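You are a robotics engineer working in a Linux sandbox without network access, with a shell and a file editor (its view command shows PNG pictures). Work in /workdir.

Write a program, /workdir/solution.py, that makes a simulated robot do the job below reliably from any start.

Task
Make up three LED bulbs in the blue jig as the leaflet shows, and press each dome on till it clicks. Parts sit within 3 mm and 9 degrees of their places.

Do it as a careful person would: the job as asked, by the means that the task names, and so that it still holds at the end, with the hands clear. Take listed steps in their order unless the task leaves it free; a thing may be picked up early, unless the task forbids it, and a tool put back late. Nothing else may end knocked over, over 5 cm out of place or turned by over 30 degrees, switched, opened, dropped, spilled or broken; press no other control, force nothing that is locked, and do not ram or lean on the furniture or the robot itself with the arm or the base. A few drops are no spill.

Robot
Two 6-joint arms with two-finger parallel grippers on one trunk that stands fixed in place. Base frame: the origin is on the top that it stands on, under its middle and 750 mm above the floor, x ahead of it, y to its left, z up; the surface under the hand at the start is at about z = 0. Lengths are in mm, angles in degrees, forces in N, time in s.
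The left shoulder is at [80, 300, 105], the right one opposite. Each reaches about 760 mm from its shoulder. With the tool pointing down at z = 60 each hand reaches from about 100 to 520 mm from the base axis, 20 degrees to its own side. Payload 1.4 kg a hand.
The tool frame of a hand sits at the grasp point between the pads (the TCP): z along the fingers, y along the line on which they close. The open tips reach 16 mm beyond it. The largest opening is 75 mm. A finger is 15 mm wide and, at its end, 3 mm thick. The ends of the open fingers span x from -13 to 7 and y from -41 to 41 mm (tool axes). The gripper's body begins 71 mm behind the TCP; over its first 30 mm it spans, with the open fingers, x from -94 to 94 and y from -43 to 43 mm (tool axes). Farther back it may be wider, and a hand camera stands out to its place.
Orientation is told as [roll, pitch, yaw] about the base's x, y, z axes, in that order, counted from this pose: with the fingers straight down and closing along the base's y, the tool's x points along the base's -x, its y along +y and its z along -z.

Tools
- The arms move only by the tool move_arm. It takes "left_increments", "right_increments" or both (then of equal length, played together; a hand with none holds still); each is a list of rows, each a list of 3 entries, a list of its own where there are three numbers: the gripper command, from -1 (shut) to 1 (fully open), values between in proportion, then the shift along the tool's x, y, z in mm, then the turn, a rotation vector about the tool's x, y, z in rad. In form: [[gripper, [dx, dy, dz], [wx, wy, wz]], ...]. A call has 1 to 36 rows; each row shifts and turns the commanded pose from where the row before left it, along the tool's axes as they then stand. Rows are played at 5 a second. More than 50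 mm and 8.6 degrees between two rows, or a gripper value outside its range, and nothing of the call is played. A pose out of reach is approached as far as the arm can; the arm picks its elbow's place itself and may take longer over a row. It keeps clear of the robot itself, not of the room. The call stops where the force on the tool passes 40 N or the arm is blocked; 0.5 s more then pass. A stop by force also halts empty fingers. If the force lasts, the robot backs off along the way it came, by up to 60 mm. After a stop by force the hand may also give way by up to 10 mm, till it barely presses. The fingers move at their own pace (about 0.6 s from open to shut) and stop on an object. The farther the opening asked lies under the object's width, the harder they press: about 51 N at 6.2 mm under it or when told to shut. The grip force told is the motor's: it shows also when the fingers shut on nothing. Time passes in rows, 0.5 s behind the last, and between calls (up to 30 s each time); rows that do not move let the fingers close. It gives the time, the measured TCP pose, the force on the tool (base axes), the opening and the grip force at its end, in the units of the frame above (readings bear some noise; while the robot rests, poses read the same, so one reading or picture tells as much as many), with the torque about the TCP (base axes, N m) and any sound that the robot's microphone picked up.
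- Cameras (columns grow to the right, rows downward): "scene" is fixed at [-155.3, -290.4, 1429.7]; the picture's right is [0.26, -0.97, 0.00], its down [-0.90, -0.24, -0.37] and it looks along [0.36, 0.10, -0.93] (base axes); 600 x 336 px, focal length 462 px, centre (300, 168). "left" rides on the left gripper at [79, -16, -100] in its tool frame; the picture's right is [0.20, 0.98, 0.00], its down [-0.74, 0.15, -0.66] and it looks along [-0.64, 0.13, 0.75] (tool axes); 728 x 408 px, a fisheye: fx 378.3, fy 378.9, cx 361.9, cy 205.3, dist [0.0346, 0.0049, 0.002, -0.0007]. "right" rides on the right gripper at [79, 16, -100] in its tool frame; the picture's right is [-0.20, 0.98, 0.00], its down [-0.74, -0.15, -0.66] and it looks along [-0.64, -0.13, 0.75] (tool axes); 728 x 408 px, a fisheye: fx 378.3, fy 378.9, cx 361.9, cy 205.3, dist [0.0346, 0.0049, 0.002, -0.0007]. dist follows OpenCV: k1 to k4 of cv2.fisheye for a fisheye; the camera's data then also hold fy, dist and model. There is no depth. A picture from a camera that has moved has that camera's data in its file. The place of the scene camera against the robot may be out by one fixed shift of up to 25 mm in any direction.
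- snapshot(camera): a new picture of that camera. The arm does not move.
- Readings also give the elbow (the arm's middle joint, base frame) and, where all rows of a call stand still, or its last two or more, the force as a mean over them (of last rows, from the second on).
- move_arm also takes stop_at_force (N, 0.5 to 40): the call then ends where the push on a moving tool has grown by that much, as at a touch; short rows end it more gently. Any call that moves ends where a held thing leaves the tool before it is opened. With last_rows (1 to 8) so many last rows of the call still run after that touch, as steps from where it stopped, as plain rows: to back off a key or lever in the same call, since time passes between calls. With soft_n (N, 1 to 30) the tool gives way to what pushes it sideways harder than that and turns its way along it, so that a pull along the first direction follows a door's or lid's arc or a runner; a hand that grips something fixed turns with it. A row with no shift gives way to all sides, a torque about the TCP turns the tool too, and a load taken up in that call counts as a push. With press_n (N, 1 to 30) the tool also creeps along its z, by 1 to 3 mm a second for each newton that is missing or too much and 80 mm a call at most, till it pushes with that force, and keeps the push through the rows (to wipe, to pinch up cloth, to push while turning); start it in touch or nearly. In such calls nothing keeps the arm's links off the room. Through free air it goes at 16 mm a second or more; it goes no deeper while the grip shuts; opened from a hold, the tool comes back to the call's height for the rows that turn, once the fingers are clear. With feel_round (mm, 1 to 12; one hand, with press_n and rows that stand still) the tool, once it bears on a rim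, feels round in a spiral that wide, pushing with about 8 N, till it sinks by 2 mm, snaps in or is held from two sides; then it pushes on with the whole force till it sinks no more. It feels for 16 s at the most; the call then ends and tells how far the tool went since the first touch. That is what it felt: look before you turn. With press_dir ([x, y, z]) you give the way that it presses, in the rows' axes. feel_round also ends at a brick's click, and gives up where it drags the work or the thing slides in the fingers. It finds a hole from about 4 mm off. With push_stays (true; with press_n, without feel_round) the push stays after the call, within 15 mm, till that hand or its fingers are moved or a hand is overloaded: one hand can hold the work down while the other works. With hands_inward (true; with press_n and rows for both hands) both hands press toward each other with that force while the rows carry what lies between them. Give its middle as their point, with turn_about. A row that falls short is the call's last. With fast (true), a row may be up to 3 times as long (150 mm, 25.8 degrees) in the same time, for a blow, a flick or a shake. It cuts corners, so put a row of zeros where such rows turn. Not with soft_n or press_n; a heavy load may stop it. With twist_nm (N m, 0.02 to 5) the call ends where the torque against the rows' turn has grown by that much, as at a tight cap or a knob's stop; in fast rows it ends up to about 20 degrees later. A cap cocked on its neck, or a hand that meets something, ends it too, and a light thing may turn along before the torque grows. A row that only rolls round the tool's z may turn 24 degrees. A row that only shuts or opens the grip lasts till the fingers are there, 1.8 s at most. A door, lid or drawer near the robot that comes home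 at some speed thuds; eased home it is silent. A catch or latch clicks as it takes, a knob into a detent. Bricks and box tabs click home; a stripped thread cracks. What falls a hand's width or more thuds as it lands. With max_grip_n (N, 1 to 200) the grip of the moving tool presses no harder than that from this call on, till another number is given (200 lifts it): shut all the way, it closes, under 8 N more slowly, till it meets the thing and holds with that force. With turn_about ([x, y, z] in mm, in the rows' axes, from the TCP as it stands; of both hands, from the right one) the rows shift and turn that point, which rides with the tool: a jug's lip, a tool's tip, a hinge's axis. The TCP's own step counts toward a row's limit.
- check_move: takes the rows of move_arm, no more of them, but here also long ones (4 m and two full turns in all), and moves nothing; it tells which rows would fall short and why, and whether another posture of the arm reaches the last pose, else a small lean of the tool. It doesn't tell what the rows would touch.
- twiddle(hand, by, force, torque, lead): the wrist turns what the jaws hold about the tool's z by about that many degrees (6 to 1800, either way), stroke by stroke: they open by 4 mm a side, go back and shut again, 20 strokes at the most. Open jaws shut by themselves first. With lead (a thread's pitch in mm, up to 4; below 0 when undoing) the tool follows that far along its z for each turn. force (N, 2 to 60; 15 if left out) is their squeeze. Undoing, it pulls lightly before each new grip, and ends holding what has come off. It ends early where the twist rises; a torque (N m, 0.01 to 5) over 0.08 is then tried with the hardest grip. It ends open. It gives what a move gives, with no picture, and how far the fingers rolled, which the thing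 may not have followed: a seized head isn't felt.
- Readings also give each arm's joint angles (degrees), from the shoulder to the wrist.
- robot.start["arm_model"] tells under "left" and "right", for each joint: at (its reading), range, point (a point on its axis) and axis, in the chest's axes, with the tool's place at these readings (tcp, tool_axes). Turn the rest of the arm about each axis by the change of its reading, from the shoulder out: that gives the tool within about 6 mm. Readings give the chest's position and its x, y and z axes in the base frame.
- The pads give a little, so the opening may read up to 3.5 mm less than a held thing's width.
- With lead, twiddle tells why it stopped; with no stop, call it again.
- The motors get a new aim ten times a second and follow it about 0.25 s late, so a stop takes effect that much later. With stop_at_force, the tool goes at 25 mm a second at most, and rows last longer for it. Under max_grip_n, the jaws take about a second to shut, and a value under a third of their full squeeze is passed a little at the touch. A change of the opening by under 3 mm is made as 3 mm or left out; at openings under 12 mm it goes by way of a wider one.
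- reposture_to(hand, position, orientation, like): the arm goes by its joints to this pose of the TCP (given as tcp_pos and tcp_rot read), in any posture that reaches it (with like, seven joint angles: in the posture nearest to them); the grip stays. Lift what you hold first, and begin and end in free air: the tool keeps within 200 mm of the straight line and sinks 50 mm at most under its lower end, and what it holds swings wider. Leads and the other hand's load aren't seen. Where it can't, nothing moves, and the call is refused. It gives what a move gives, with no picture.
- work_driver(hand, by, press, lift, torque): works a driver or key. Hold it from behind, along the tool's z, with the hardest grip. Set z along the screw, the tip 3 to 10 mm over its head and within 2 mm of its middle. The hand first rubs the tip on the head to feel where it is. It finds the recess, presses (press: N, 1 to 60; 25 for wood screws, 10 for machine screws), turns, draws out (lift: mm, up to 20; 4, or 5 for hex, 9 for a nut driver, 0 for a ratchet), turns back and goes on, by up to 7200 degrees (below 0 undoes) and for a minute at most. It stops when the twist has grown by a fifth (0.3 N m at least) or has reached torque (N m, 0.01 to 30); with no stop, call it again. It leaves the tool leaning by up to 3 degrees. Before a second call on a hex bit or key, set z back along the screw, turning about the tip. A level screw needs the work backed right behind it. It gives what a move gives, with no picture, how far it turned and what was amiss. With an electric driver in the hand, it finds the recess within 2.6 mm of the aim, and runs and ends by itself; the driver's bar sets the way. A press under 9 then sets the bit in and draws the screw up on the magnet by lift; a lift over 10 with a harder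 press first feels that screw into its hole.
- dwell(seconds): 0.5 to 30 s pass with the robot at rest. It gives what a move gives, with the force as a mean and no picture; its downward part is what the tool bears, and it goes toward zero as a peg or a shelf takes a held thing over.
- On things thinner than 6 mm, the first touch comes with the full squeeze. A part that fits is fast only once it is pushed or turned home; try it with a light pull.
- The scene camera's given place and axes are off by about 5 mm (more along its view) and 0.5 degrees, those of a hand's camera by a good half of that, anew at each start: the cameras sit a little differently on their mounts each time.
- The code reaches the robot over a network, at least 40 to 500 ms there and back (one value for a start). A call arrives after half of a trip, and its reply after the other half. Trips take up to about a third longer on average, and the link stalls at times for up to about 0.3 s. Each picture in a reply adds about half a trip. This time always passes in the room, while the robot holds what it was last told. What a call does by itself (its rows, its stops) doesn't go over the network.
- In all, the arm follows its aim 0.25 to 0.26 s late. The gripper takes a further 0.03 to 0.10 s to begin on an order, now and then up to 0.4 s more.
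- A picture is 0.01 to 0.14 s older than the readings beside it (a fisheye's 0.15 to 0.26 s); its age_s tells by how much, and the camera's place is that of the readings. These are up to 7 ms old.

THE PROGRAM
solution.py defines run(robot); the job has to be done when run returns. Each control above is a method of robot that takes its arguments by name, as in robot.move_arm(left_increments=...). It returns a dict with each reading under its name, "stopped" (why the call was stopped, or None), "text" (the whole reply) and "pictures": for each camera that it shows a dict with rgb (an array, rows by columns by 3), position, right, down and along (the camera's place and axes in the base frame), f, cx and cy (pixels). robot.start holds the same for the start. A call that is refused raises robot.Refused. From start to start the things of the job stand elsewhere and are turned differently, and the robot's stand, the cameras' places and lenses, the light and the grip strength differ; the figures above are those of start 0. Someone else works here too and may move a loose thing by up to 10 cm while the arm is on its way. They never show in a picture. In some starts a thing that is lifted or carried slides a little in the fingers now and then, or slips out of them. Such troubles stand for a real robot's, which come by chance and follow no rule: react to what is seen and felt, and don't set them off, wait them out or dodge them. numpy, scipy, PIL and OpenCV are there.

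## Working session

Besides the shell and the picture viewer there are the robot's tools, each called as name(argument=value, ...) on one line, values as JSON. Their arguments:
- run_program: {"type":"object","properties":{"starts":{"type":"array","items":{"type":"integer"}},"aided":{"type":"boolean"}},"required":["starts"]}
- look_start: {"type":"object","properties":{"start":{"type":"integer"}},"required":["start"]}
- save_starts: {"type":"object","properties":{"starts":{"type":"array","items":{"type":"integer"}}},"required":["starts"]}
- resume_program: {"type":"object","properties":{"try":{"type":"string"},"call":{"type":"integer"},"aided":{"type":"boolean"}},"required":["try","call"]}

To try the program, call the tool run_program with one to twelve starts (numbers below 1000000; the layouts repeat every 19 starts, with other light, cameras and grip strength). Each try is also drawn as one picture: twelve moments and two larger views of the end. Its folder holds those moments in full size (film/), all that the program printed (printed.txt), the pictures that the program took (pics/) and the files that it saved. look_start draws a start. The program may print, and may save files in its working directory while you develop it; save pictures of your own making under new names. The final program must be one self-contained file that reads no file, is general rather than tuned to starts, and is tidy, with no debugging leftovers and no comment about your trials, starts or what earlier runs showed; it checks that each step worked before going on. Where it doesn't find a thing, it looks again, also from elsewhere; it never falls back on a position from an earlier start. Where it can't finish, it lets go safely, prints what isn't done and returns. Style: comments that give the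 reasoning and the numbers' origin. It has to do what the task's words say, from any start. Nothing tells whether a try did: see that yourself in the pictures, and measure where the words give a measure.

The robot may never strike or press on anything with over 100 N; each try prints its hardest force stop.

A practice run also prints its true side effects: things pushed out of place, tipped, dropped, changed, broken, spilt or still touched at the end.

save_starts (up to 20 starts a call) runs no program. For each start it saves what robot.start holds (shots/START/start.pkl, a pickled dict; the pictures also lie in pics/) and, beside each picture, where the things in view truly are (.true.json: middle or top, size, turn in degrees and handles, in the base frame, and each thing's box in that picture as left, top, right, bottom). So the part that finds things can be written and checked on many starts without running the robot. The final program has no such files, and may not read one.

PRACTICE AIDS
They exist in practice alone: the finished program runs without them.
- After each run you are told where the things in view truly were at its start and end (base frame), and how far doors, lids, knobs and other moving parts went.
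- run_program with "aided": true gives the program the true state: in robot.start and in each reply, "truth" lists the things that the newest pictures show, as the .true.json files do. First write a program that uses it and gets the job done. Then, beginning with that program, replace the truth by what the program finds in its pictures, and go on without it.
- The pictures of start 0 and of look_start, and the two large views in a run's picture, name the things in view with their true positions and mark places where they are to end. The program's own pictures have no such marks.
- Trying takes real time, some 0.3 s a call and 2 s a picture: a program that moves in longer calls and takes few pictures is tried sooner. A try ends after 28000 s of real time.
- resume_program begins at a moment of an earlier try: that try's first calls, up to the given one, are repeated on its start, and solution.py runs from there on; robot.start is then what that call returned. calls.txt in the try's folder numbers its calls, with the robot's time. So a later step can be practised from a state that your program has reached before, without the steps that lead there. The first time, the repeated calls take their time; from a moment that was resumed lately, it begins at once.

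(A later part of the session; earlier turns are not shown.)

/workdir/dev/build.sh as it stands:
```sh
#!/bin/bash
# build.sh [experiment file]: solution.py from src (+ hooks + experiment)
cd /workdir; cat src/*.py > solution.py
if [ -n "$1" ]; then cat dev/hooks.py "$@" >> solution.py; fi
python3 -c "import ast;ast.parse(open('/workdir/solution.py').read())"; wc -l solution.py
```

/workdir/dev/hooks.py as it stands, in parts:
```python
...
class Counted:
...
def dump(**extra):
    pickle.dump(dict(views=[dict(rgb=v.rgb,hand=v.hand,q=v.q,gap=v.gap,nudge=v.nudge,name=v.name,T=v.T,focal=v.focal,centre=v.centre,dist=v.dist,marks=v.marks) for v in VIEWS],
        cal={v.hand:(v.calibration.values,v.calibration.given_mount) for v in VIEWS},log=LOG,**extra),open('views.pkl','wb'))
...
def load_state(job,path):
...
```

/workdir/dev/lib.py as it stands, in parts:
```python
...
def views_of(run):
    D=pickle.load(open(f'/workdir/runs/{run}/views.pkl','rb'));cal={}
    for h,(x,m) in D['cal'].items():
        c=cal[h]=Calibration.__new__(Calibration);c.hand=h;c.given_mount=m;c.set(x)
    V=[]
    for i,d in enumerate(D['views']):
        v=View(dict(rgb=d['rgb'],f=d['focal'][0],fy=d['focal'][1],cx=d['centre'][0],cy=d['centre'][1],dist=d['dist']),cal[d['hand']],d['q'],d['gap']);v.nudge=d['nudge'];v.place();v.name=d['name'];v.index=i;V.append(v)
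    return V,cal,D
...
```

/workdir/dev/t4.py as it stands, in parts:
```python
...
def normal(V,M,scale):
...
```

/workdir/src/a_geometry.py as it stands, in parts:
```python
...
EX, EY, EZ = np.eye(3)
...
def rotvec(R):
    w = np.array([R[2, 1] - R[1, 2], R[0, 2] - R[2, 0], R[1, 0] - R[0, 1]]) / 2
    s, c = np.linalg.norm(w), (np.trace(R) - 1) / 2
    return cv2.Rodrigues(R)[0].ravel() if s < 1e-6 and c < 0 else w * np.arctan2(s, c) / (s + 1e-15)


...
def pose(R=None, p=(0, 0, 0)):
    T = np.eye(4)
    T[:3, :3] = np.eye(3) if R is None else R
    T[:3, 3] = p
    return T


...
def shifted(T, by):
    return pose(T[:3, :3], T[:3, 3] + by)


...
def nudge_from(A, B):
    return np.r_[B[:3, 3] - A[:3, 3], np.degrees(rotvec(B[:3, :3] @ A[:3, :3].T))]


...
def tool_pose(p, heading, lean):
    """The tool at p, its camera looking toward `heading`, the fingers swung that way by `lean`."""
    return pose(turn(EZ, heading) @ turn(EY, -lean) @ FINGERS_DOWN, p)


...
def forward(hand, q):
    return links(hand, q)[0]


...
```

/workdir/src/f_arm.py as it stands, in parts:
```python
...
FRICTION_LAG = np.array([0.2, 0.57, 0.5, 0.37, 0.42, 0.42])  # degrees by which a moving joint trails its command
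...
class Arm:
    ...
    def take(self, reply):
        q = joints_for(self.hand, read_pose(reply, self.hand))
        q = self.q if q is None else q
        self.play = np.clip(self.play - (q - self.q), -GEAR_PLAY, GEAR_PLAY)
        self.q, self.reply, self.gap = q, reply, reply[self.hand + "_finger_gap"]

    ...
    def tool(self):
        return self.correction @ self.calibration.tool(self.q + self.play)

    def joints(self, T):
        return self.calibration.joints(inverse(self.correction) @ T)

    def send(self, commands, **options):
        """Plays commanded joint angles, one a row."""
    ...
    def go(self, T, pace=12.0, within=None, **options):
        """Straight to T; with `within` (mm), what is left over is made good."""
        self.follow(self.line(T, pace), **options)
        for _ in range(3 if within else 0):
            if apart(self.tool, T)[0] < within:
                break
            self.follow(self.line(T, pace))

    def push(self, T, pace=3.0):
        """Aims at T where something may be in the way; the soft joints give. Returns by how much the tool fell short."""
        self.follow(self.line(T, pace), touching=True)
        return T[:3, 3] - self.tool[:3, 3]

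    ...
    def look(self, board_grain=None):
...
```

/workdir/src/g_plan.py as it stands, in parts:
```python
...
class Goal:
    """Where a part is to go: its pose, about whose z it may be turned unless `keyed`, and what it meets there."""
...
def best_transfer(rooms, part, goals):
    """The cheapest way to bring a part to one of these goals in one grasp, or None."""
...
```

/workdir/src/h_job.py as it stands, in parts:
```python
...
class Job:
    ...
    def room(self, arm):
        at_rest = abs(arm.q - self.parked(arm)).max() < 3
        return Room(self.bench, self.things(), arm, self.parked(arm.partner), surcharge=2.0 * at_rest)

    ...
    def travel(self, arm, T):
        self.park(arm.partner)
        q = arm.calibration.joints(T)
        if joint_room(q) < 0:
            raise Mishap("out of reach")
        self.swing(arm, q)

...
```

View /workdir/v/a.png

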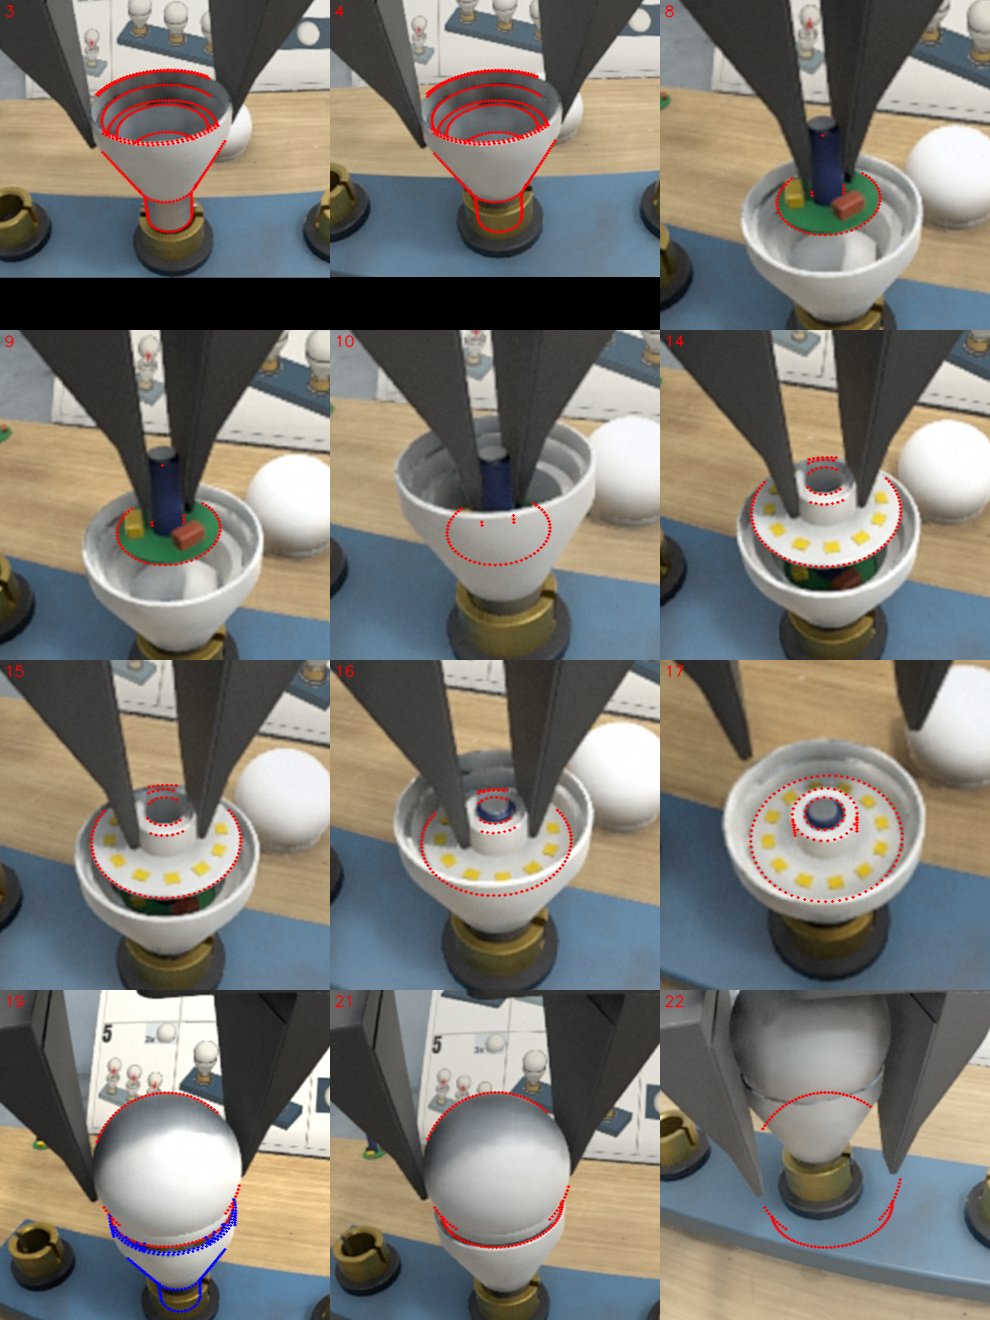

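```bash
cd /workdir; cat > dev/e3.py <<'E'
def run(robot):
    robot=Counted(robot);job=Job(robot);load_state(job,'/workdir/runs/016_start0/p0.state')
    a=job.arms[1];rng=np.random.default_rng(0)
    def log(tag,T=None):
        r=a.reply;LOG.append((tag,a.command.copy(),a.q.copy(),r['right_contact_force'],r['right_torque'],r.get('right_mean force'),r['time'],a.tool,T))
    try:
        part=job.loose[2];plan=best_transfer([job.room(a)],part,[Goal(pose(p=[390,-330,12]))]);job.take(plan,part)
        for p,h,l in (([390,-330,120],-5,20),([380,-100,130],30,20)):
            T=tool_pose(p,h,l);job.travel(a,T);log('swing',T)
            for k in range(7):
                T=shifted(T,np.r_[rng.normal(0,1,2),(-8,-3,-1,-5,6,-3,-3)[k]]);a.go(T,pace=5);log('go',T)
                a.take(robot.dwell(seconds=1));log('dwell',T)
            for k,(g,f) in enumerate(((3,12),(0,30),(0,12),(7,200),(0,12))):
                a.opening=g;a.send([a.command]*3,max_grip_n=f);log('g%d/%d'%(g,f),T)
    finally: dump()
E
dev/build.sh dev/e3.py; cat > /tmp/t.py <<'E'
exec(open('/workdir/dev/lib.py').read())
def jac(h,q):
    T=forward(h,q);return np.array([np.r_[(forward(h,q+1e-3*e)[:3,3]-T[:3,3])/1000,rotvec(forward(h,q+1e-3*e)[:3,:3]@T[:3,:3].T)]/np.radians(1e-3) for e in np.eye(6)]).T
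V,cal,D=views_of(sorted(glob.glob('runs/0*'))[-1][5:]);q0=0
for tag,c,q,f,t,m,tm,T,G in D['log']:
    print('%-6s'%tag,np.round(T[:3,3]-G[:3,3],1),'dq',np.round(q-q0,2)[:5],'c-q',np.round(c-q,2)[:5]);q0=q
E
```

```text
1398 solution.py
```

resume_program(try="016_start0", call=31)

```text
start 0: the program crashed; ended at 58 s after 2 calls; force stops 0; side effects: none; picture: runs/017_start0/film.png
truly, at the start (base frame, mm): bulb housing middle [219.0, 10.0, 45.0], turned -36.0 degrees; green driver board middle [485.0, 31.0, 26.0], turned -47.0 degrees; yellow-dotted lamp plate middle [304.0, -400.0, 26.0], turned -90.0 degrees; bulb housing middle [484.0, 147.0, 45.0], turned 123.0 degrees; green driver board middle [244.0, -104.0, 26.0], turned -107.0 degrees; yellow-dotted lamp plate middle [304.0, -475.0, 26.0], turned -90.0 degrees; bulb housing middle [405.0, 246.0, 45.0], turned 159.0 degrees; green driver board middle [229.0, 237.0, 26.0], turned 66.0 degrees; yellow-dotted lamp plate middle [304.0, -550.0, 26.0], turned -90.0 degrees; opal dome middle [430.0, -220.0, 35.0], turned -148.0 degrees; opal dome middle [436.0, -542.0, 35.0], turned 166.0 degrees; opal dome middle [366.0, -629.0, 35.0], turned 64.0 degrees; bulb job board middle [359.0, -190.0, 19.0], turned -90.0 degrees; blue bulb jig middle [314.0, -190.0, 35.0], turned -90.0 degrees; bulb leaflet middle [626.0, -209.0, 133.0], turned -90.0 degrees
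truly, at the end (base frame, mm): bulb housing middle [219.0, 10.0, 45.0], turned -36.0 degrees; green driver board middle [485.0, 31.0, 26.0], turned -47.0 degrees; yellow-dotted lamp plate middle [304.0, -400.0, 26.0], turned -90.0 degrees; bulb housing middle [484.0, 147.0, 45.0], turned 123.0 degrees; green driver board middle [244.0, -104.0, 26.0], turned -107.0 degrees; yellow-dotted lamp plate middle [304.0, -475.0, 26.0], turned -90.0 degrees; bulb housing middle [405.0, 246.0, 45.0], turned 159.0 degrees; green driver board middle [229.0, 237.0, 26.0], turned 66.0 degrees; yellow-dotted lamp plate middle [304.0, -550.0, 26.0], turned -90.0 degrees; opal dome middle [430.0, -220.0, 35.0], turned -148.0 degrees; opal dome middle [436.0, -542.0, 35.0], turned 166.0 degrees; opal dome middle [366.0, -629.0, 35.0], turned 64.0 degrees; blue bulb jig middle [314.0, -190.0, 35.0], turned -90.0 degrees; bulb job board middle [359.0, -190.0, 19.0], turned -90.0 degrees
[85 v-1] KEY right hand out of reach, approached as far as the arm can row 3 (row 3: joint 4 at its end (1 is at the shoulder); short by 26.0 mm and 4.0 degrees)
Traceback (most recent call last):
  File "solution.py", line 1390, in run
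    part=job.loose[2];plan=best_transfer([job.room(a)],part,[Goal(pose(p=[390,-330,12]))]);job.take(plan,part)
                                                                                           ~~~~~~~~^^^^^^^^^^^
  File "solution.py", line 1316, in take
    arm.open_in_air(grasp.opening)
    ~~~~~~~~~~~~~~~^^^^^^^^^^^^^^^
  File "solution.py", line 1028, in open_in_air
    self.grip(opening - 25 if opening > 50 else opening + 25)
    ~~~~~~~~~^^^^^^^^^^^^^^^^^^^^^^^^^^^^^^^^^^^^^^^^^^^^^^^^
  File "solution.py", line 1021, in grip
    self.send([q])
    ~~~~~~~~~^^^^^
  File "solution.py", line 962, in send
    raise Mishap(trouble)
<run_path>.Mishap: right hand out of reach, approached as far as the arm can
```

```bash
cd /workdir; sed -n '1,2p;30,32p' runs/016_start0/calls.txt; python3 /tmp/t.py
```

```text
1 2.6 s move_arm
2 2.7 s snapshot
30 53.8 s move_arm
31 53.9 s snapshot
32 56.1 s move_arm
```

resume_program(try="016_start0", call=83)

```text
start 0: the program ran to its end; ended at 200 s after 50 calls; force stops 0; side effects: bulb driver is still touched; picture: runs/018_start0/film.png
truly, at the start (base frame, mm): bulb housing middle [219.0, 10.0, 45.0], turned -36.0 degrees; green driver board middle [485.0, 31.0, 26.0], turned -47.0 degrees; yellow-dotted lamp plate middle [304.0, -400.0, 26.0], turned -90.0 degrees; bulb housing middle [484.0, 147.0, 45.0], turned 123.0 degrees; green driver board middle [244.0, -104.0, 26.0], turned -107.0 degrees; yellow-dotted lamp plate middle [304.0, -475.0, 26.0], turned -90.0 degrees; bulb housing middle [405.0, 246.0, 45.0], turned 159.0 degrees; green driver board middle [229.0, 237.0, 26.0], turned 66.0 degrees; yellow-dotted lamp plate middle [304.0, -550.0, 26.0], turned -90.0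 degrees; opal dome middle [430.0, -220.0, 35.0], turned -148.0 degrees; opal dome middle [436.0, -542.0, 35.0], turned 166.0 degrees; opal dome middle [366.0, -629.0, 35.0], turned 64.0 degrees; bulb job board middle [359.0, -190.0, 19.0], turned -90.0 degrees; blue bulb jig middle [314.0, -190.0, 35.0], turned -90.0 degrees; bulb leaflet middle [626.0, -209.0, 133.0], turned -90.0 degrees
truly, at the end (base frame, mm): bulb housing middle [314.0, -190.0, 73.0], turned -90.0 degrees; green driver board middle [485.0, 31.0, 26.0], turned -47.0 degrees; yellow-dotted lamp plate middle [304.0, -400.0, 26.0], turned -90.0 degrees; bulb housing middle [484.0, 147.0, 45.0], turned 123.0 degrees; green driver board middle [389.0, -86.0, 98.0], turned -123.0 degrees; yellow-dotted lamp plate middle [304.0, -475.0, 26.0], turned -90.0 degrees; bulb housing middle [405.0, 246.0, 45.0], turned 159.0 degrees; green driver board middle [229.0, 237.0, 26.0], turned 66.0 degrees; yellow-dotted lamp plate middle [304.0, -550.0, 26.0], turned -90.0 degrees; opal dome middle [430.0, -220.0, 35.0], turned -148.0 degrees; opal dome middle [436.0, -542.0, 35.0], turned 166.0 degrees; opal dome middle [366.0, -629.0, 35.0], turned 64.0 degrees; bulb job board middle [359.0, -190.0, 19.0], turned -90.0 degrees; blue bulb jig middle [314.0, -190.0, 35.0], turned -90.0 degrees; bulb leaflet middle [626.0, -209.0, 133.0], turned -90.0 degrees
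[88 v0] take driver board right 20 [ 0.45  0.16 -0.52 -0.52 -1.2  -0.04] 0.72
[90 v0] at [-0.56  0.53 -0.92  0.17 -0.05  0.07]
[92 v0] gap 8.8 9.6 [-0.7   0.65 -0.83  0.24 -0.06  0.26] 25.0
```

```bash
cd /workdir; python3 /tmp/t.py
```

```text
swing  [-0.5  1.   0.3] dq [-2.63  4.07 99.99 50.92 89.45] c-q [-0.02  0.87 -0.97  0.89  0.45]
go     [ 0.6  1.2 -1.2] dq [ 0.7   0.69  1.42 -1.75  1.04] c-q [-0.04  0.57  0.58 -0.34  0.35]
dwell  [ 0.5  1.2 -1.5] dq [-0.   -0.02  0.07 -0.05 -0.  ] c-q [-0.03  0.59  0.51 -0.29  0.35]
go     [-0.9  1.1 -1.3] dq [-0.38 -0.13  0.75 -0.62 -0.39] c-q [-0.32 -0.27  0.34 -0.34  0.01]
dwell  [-1.   1.1 -1.3] dq [-0.02 -0.02  0.02 -0.   -0.01] c-q [-0.3  -0.25  0.32 -0.34  0.02]
go     [-0.9  0.2 -1.6] dq [ 0.01 -0.26  0.6  -0.55  0.43] c-q [-0.38 -0.43 -0.02 -0.03  0.31]
dwell  [-0.9  0.2 -1.7] dq [-0.02  0.    0.02 -0.02 -0.01] c-q [-0.36 -0.43 -0.04 -0.01  0.32]
go     [0.7 0.8 1.6] dq [ 0.61  0.26  0.22 -0.89 -0.06] c-q [ 0.04  0.83  0.5  -0.23 -0.03]
dwell  [0.7 1.6 0.3] dq [ 0.14  0.19  0.04 -0.03  0.03] c-q [-0.1   0.64  0.46 -0.2  -0.05]
go     [-1.   2.1 -3.6] dq [-0.55 -0.11 -0.56  1.17 -0.28] c-q [-0.49  0.79 -1.17  0.8  -0.31]
dwell  [-0.9  2.1 -3.3] dq [ 0.    0.02 -0.04  0.02  0.  ] c-q [-0.49  0.77 -1.13  0.77 -0.31]
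go     [ 1.5 -1.3  1.3] dq [-0.45  0.03 -0.31 -0.24  0.18] c-q [-0.33 -0.47  0.04 -0.49  0.39]
dwell  [ 1.6 -1.4  1.4] dq [-0.02 -0.   -0.02  0.02 -0.01] c-q [-0.31 -0.47  0.06 -0.52  0.39]
go     [ 1.1  0.7 -1.1] dq [ 0.52 -0.38  1.66 -1.05  0.1 ] c-q [ 0.01 -0.86  0.56 -0.3   0.14]
dwell  [ 0.9  0.7 -1.3] dq [-0.   -0.04  0.09 -0.05 -0.  ] c-q [ 0.02 -0.82  0.47 -0.26  0.15]
g3/12  [ 0.6  0.7 -1.7] dq [0.   0.01 0.08 0.01 0.  ] c-q [ 0.02 -0.83  0.39 -0.27  0.14]
g0/30  [ 0.1  0.7 -1.6] dq [-0.01 -0.27  0.27 -0.2  -0.01] c-q [ 0.02 -0.56  0.12 -0.07  0.15]
g0/12  [ 0.   0.7 -1.6] dq [-0.   -0.02  0.02 -0.   -0.  ] c-q [ 0.02 -0.54  0.1  -0.07  0.15]
g7/200 [ 0.   0.8 -1.6] dq [ 0.02 -0.    0.    0.    0.01] c-q [ 0.01 -0.54  0.1  -0.07  0.15]
g0/12  [-0.1  0.8 -1.7] dq [-0.   -0.02  0.04 -0.02 -0.  ] c-q [ 0.01 -0.52  0.05 -0.04  0.15]
swing  [-0.4  0.5 -0.9] dq [ 37.07  10.86 -19.19   8.37   0.56] c-q [-0.04  0.56 -0.67  0.5  -0.06]
go     [-0.3  1.2 -2. ] dq [-0.3  -0.08  2.14 -1.87 -0.45] c-q [-0.42 -0.95  0.58 -0.38 -0.52]
dwell  [-0.4  1.2 -2. ] dq [ 0.02 -0.02  0.02 -0.    0.05] c-q [-0.44 -0.93  0.55 -0.37 -0.57]
go     [-1.1  0.5  0.1] dq [-0.04 -0.37  0.67 -0.3  -0.06] c-q [-0.61 -1.09  0.83 -0.79 -0.61]
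dwell  [-1.2  0.4  0.1] dq [-0.   -0.03  0.04 -0.01 -0.  ] c-q [-0.61 -1.06  0.79 -0.79 -0.61]
go     [ 0.1  0.5 -1.4] dq [-0.08 -0.1   0.79 -1.29 -0.21] c-q [-0.5  -0.52  0.23 -0.09 -0.46]
dwell  [ 0.1  0.4 -1.4] dq [-0.01 -0.01  0.02 -0.   -0.01] c-q [-0.48 -0.5   0.21 -0.09 -0.45]
go     [-0.4  0.6 -0.5] dq [ 0.66  0.07  0.89 -0.96  0.4 ] c-q [ 0.05  0.88 -0.06  0.2   0.33]
dwell  [-0.4  0.7 -0.8] dq [ 0.01  0.09 -0.11  0.12 -0.04] c-q [0.04 0.8  0.05 0.08 0.36]
go     [-0.4 -0.1 -3. ] dq [-0.36  0.39 -1.46  1.67 -0.13] c-q [-0.07  0.64 -0.81  0.57 -0.02]
dwell  [-0.3 -0.1 -2.6] dq [ 0.12  0.03 -0.12  0.1   0.11] c-q [-0.19  0.61 -0.69  0.47 -0.13]
go     [1.2 0.8 1. ] dq [-0.14 -0.06  0.02 -0.67 -0.04] c-q [-0.25  0.17  0.4  -0.31  0.02]
dwell  [1.3 0.8 1.1] dq [-0.01 -0.01  0.04 -0.03 -0.01] c-q [-0.23  0.19  0.36 -0.29  0.03]
go     [-0.7  0.1 -2.2] dq [ 0.02 -0.04  1.36 -0.61 -0.01] c-q [-0.35 -0.83  0.41 -0.43 -0.29]
dwell  [-0.9  0.  -2.2] dq [-0.   -0.03  0.04 -0.01 -0.  ] c-q [-0.35 -0.8   0.37 -0.42 -0.29]
g3/12  [-0.9  0.1 -2.2] dq [ 0.01  0.   -0.    0.    0.04] c-q [-0.36 -0.8   0.37 -0.42 -0.33]
g0/30  [-1.   0.1 -2.2] dq [-0.01 -0.01  0.02 -0.   -0.01] c-q [-0.35 -0.79  0.35 -0.42 -0.33]
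g0/12  [-1.   0.  -2.2] dq [ 0.01 -0.02  0.02 -0.    0.  ] c-q [-0.35 -0.77  0.33 -0.41 -0.33]
g7/200 [-1.   0.  -2.2] dq [0. 0. 0. 0. 0.] c-q [-0.35 -0.77  0.33 -0.41 -0.33]
g0/12  [-1.   0.  -2.2] dq [-0.01  0.08 -0.1   0.12 -0.  ] c-q [-0.34 -0.85  0.43 -0.53 -0.33]
```

```bash
cd /workdir; cat > dev/e3.py <<'E'
def run(robot):
    robot=Counted(robot);job=Job(robot);load_state(job,'/workdir/runs/016_start0/p0.state')
    a=job.arms[1];rng=np.random.default_rng(0)
    def log(tag,T=None):
        r=a.reply;t0=a.calibration.tool(a.q+a.play);qj=np.array(r['right_joint angles'])[[0,1,3,4,5,6]];v=job.look(a);tc=a.tool;a.correction=pose()
        LOG.append((tag,a.command.copy(),a.q.copy(),qj,t0,tc,T))
    def settle(T,amps,rows):
        q=a.joints(T);S=FRICTION_LAG*[1,1,-1,1,1,1]
        a.send([q+S*m*(-1)**k for k,m in enumerate(amps) for _ in range(rows)]+[q]);a.aim=q;a.lead=np.zeros(6);a.play=np.zeros(6)
    try:
        part=job.loose[2];plan=best_transfer([job.room(a)],part,[Goal(pose(p=[390,-330,12]))]);job.take(plan,part)
        T=tool_pose([380,-300,120],-5,20);job.travel(a,T)
        for amps,rows in ((np.linspace(2,.6,10),2),(np.linspace(3,.8,16),1)):
          for k in range(6):
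            T=shifted(T,np.r_[rng.normal(0,1,2),(-8,-3,-1,6,3,-2)[k]]);a.go(T,pace=5);settle(T,amps,rows);log('set%d'%rows,T)
          for k in range(3):
            T=shifted(T,-3*EZ);a.push(T);log('push',T)
    finally: dump()
E
dev/build.sh dev/e3.py; cat > /tmp/t.py <<'E'
exec(open('/workdir/dev/lib.py').read())
V,cal,D=views_of(sorted(glob.glob('runs/0*'))[-1][5:]);q0=0
for tag,c,q,qj,t0,tc,G in D['log']:
    print('%-5s'%tag,'cam',np.round(nudge_from(G,tc),1),'read',np.round(t0[:3,3]-G[:3,3],1),'c-q',np.round(c-q,2)[:5],'c-qj',np.round(c-qj,2)[:5])
E
```

```text
1401 solution.py
```

resume_program(try="016_start0", call=83)

```text
start 0: the program ran to its end; ended at 225 s after 59 calls; force stops 0; side effects: bulb driver is still touched; picture: runs/019_start0/film.png
truly, at the start (base frame, mm): bulb housing middle [219.0, 10.0, 45.0], turned -36.0 degrees; green driver board middle [485.0, 31.0, 26.0], turned -47.0 degrees; yellow-dotted lamp plate middle [304.0, -400.0, 26.0], turned -90.0 degrees; bulb housing middle [484.0, 147.0, 45.0], turned 123.0 degrees; green driver board middle [244.0, -104.0, 26.0], turned -107.0 degrees; yellow-dotted lamp plate middle [304.0, -475.0, 26.0], turned -90.0 degrees; bulb housing middle [405.0, 246.0, 45.0], turned 159.0 degrees; green driver board middle [229.0, 237.0, 26.0], turned 66.0 degrees; yellow-dotted lamp plate middle [304.0, -550.0, 26.0], turned -90.0 degrees; opal dome middle [430.0, -220.0, 35.0], turned -148.0 degrees; opal dome middle [436.0, -542.0, 35.0], turned 166.0 degrees; opal dome middle [366.0, -629.0, 35.0], turned 64.0 degrees; bulb job board middle [359.0, -190.0, 19.0], turned -90.0 degrees; blue bulb jig middle [314.0, -190.0, 35.0], turned -90.0 degrees; bulb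 leaflet middle [626.0, -209.0, 133.0], turned -90.0 degrees
truly, at the end (base frame, mm): bulb housing middle [314.0, -190.0, 73.0], turned -90.0 degrees; green driver board middle [485.0, 31.0, 26.0], turned -47.0 degrees; yellow-dotted lamp plate middle [304.0, -400.0, 26.0], turned -90.0 degrees; bulb housing middle [484.0, 147.0, 45.0], turned 123.0 degrees; green driver board middle [399.0, -284.0, 80.0], turned -157.0 degrees; yellow-dotted lamp plate middle [304.0, -475.0, 26.0], turned -90.0 degrees; bulb housing middle [405.0, 246.0, 45.0], turned 159.0 degrees; green driver board middle [229.0, 237.0, 26.0], turned 66.0 degrees; yellow-dotted lamp plate middle [304.0, -550.0, 26.0], turned -90.0 degrees; opal dome middle [430.0, -220.0, 35.0], turned -148.0 degrees; opal dome middle [436.0, -542.0, 35.0], turned 166.0 degrees; opal dome middle [366.0, -629.0, 35.0], turned 64.0 degrees; bulb job board middle [359.0, -190.0, 19.0], turned -90.0 degrees; blue bulb jig middle [314.0, -190.0, 35.0], turned -90.0 degrees; bulb leaflet middle [626.0, -209.0, 133.0], turned -90.0 degrees
[88 v0] take driver board right 20 [ 0.53  0.17 -0.56 -0.45 -1.45 -0.05] 0.7
[90 v0] at [-0.47 -0.46 -1.08  0.01 -0.   -0.06]
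[92 v0] gap 8.8 9.6 [-0.44 -0.17 -1.44  0.02  0.06 -0.03] 25.0
```

```bash
cd /workdir; python3 /tmp/t.py
```

```text
set2  cam [-0.8  1.2 -1.1  0.   0.3  0. ] read [-1.1  1.1 -0.8] c-q [-0.17  0.11 -0.27  0.03  0.04] c-qj [-0.19  0.07 -0.16 -0.07  0.03]
set2  cam [-0.2  0.8 -1.7 -0.1  0.2  0. ] read [-0.6  1.  -1.2] c-q [-0.18 -0.01 -0.23  0.11 -0.03] c-qj [-0.17  0.04 -0.26  0.15 -0.06]
set2  cam [ 0.8  1.4 -1.7  0.1  0.1  0.2] read [ 0.8  1.2 -1.3] c-q [-0.1  -0.12 -0.19  0.39  0.23] c-qj [-0.1  -0.06 -0.23  0.33  0.16]
set2  cam [ 0.4  1.9 -1.3  0.1  0.2  0.4] read [ 0.1  1.5 -0.7] c-q [-0.17 -0.13 -0.01  0.03  0.24] c-qj [-0.13 -0.14 -0.02  0.    0.22]
set2  cam [-0.3  1.9 -1.9  0.2  0.2  0.1] read [-0.4  1.6 -1.2] c-q [-0.15  0.07 -0.33  0.25  0.24] c-qj [-0.17  0.08 -0.42  0.27  0.24]
set2  cam [-0.9  1.7 -1.5  0.2  0.3 -0. ] read [-1.1  1.4 -0.9] c-q [-0.11  0.04 -0.21 -0.05  0.22] c-qj [-0.16  0.06 -0.24  0.01  0.24]
push  cam [-0.1  1.7 -1.6  0.2  0.1 -0.1] read [-0.3  1.4 -1. ] c-q [-0.19  0.2   0.25 -0.17  0.18] c-qj [-0.15  0.17  0.25 -0.08  0.24]
push  cam [-0.1  1.6 -0.   0.3  0.1 -0. ] read [-0.2  1.4  0.2] c-q [-0.1   0.4   0.53 -0.44  0.22] c-qj [-0.06  0.41  0.49 -0.46  0.28]
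push  cam [-0.6  1.7 -0.9  0.2  0.1 -0. ] read [-0.8  1.4 -0.7] c-q [-0.16  0.63  0.29 -0.34  0.2 ] c-qj [-0.16  0.65  0.23 -0.34  0.29]
set1  cam [ 0.8  1.7 -1.4  0.1  0.1  0.2] read [ 0.6  2.  -1. ] c-q [-0.32 -0.08 -0.16  0.32  0.05] c-qj [-0.29 -0.09 -0.11  0.23  0.13]
set1  cam [ 1.1  1.9 -0.7  0.  -0.   0.1] read [ 0.9  1.8 -0.2] c-q [-0.28 -0.04 -0.03  0.24  0.04] c-qj [-0.32  0.01 -0.12  0.24 -0.01]
set1  cam [-0.4  1.9 -1.3  0.1  0.2  0.1] read [-0.5  1.8 -0.9] c-q [-0.28  0.07 -0.27  0.17  0.05] c-qj [-0.28  0.11 -0.3   0.11  0.07]
set1  cam [ 0.2  1.5 -1.5 -0.1  0.3  0.1] read [ 0.   1.7 -1.2] c-q [-0.37 -0.16 -0.09  0.11 -0.16] c-qj [-0.39 -0.13 -0.12  0.08 -0.17]
set1  cam [-0.4  2.5 -2.1  0.   0.4  0.3] read [-0.6  2.1 -1.5] c-q [-0.34 -0.12 -0.19  0.08  0.03] c-qj [-0.33 -0.11 -0.22  0.08  0.02]
set1  cam [-0.3  2.2 -1.9  0.   0.4  0.1] read [-0.7  1.8 -1.3] c-q [-0.31 -0.09 -0.18  0.04 -0.01] c-qj [-0.26 -0.12 -0.16  0.02  0.04]
push  cam [ 0.6  2.1 -1.4  0.   0.1  0.1] read [ 0.3  1.8 -1.1] c-q [-0.45  0.35  0.26 -0.03 -0.08] c-qj [-0.45  0.35  0.29 -0.07  0.04]
push  cam [ 0.2  2.2 -1.6  0.   0.2  0.1] read [-0.2  2.  -1.5] c-q [-0.35  0.46  0.28 -0.17 -0.01] c-qj [-0.31  0.51  0.3  -0.16 -0.02]
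push  cam [ 0.8  2.2 -0.3  0.   0.1  0.1] read [ 0.3  2.1 -0.2] c-q [-0.36  0.57  0.47 -0.26 -0.05] c-qj [-0.3   0.49  0.51 -0.34 -0.05]
```

```bash
cd /workdir; ls; ls src dev runs; wc -l src/*; cat dev/build.sh
```

```text
dev
pics
runs
shots
solution.py
src
start0
v
dev:
ba.py
ba2.py
base0.py
base1.py
build.sh
cam.py
cover.py
crop.py
e1.py
e2.py
e3.py
errfit.py
fake.py
hooks.py
kin.py
kin0.py
lib.py
mont.py
prof.py
show.py
t1.py
t2.py
t3.py
t4.py
t5.py
t6.py
t7.py
t8.py
t9.py

runs:
002_start1
003_start0
004_start0
005_start0
006_start1
006_start13
006_start16
006_start17
006_start2
006_start5
006_start6
006_start8
007_start0
008_start0
009_start0
010_start0
011_start0
012_start0
013_start0
014_start0
015_start0
016_start0
017_start0
018_start0
019_start0

src:
a_geometry.py
b_camera.py
c_calibrate.py
d_shapes.py
e_find.py
f_arm.py
g_plan.py
h_job.py
  174 src/a_geometry.py
  170 src/b_camera.py
  183 src/c_calibrate.py
  185 src/d_shapes.py
  195 src/e_find.py
  136 src/f_arm.py
  195 src/g_plan.py
   99 src/h_job.py
 1337 total
#!/bin/bash
# build.sh [experiment file]: solution.py from src (+ hooks + experiment)
cd /workdir; cat src/*.py > solution.py
if [ -n "$1" ]; then cat dev/hooks.py "$@" >> solution.py; fi
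python3 -c "import ast;ast.parse(open('/workdir/solution.py').read())"; wc -l solution.py
```

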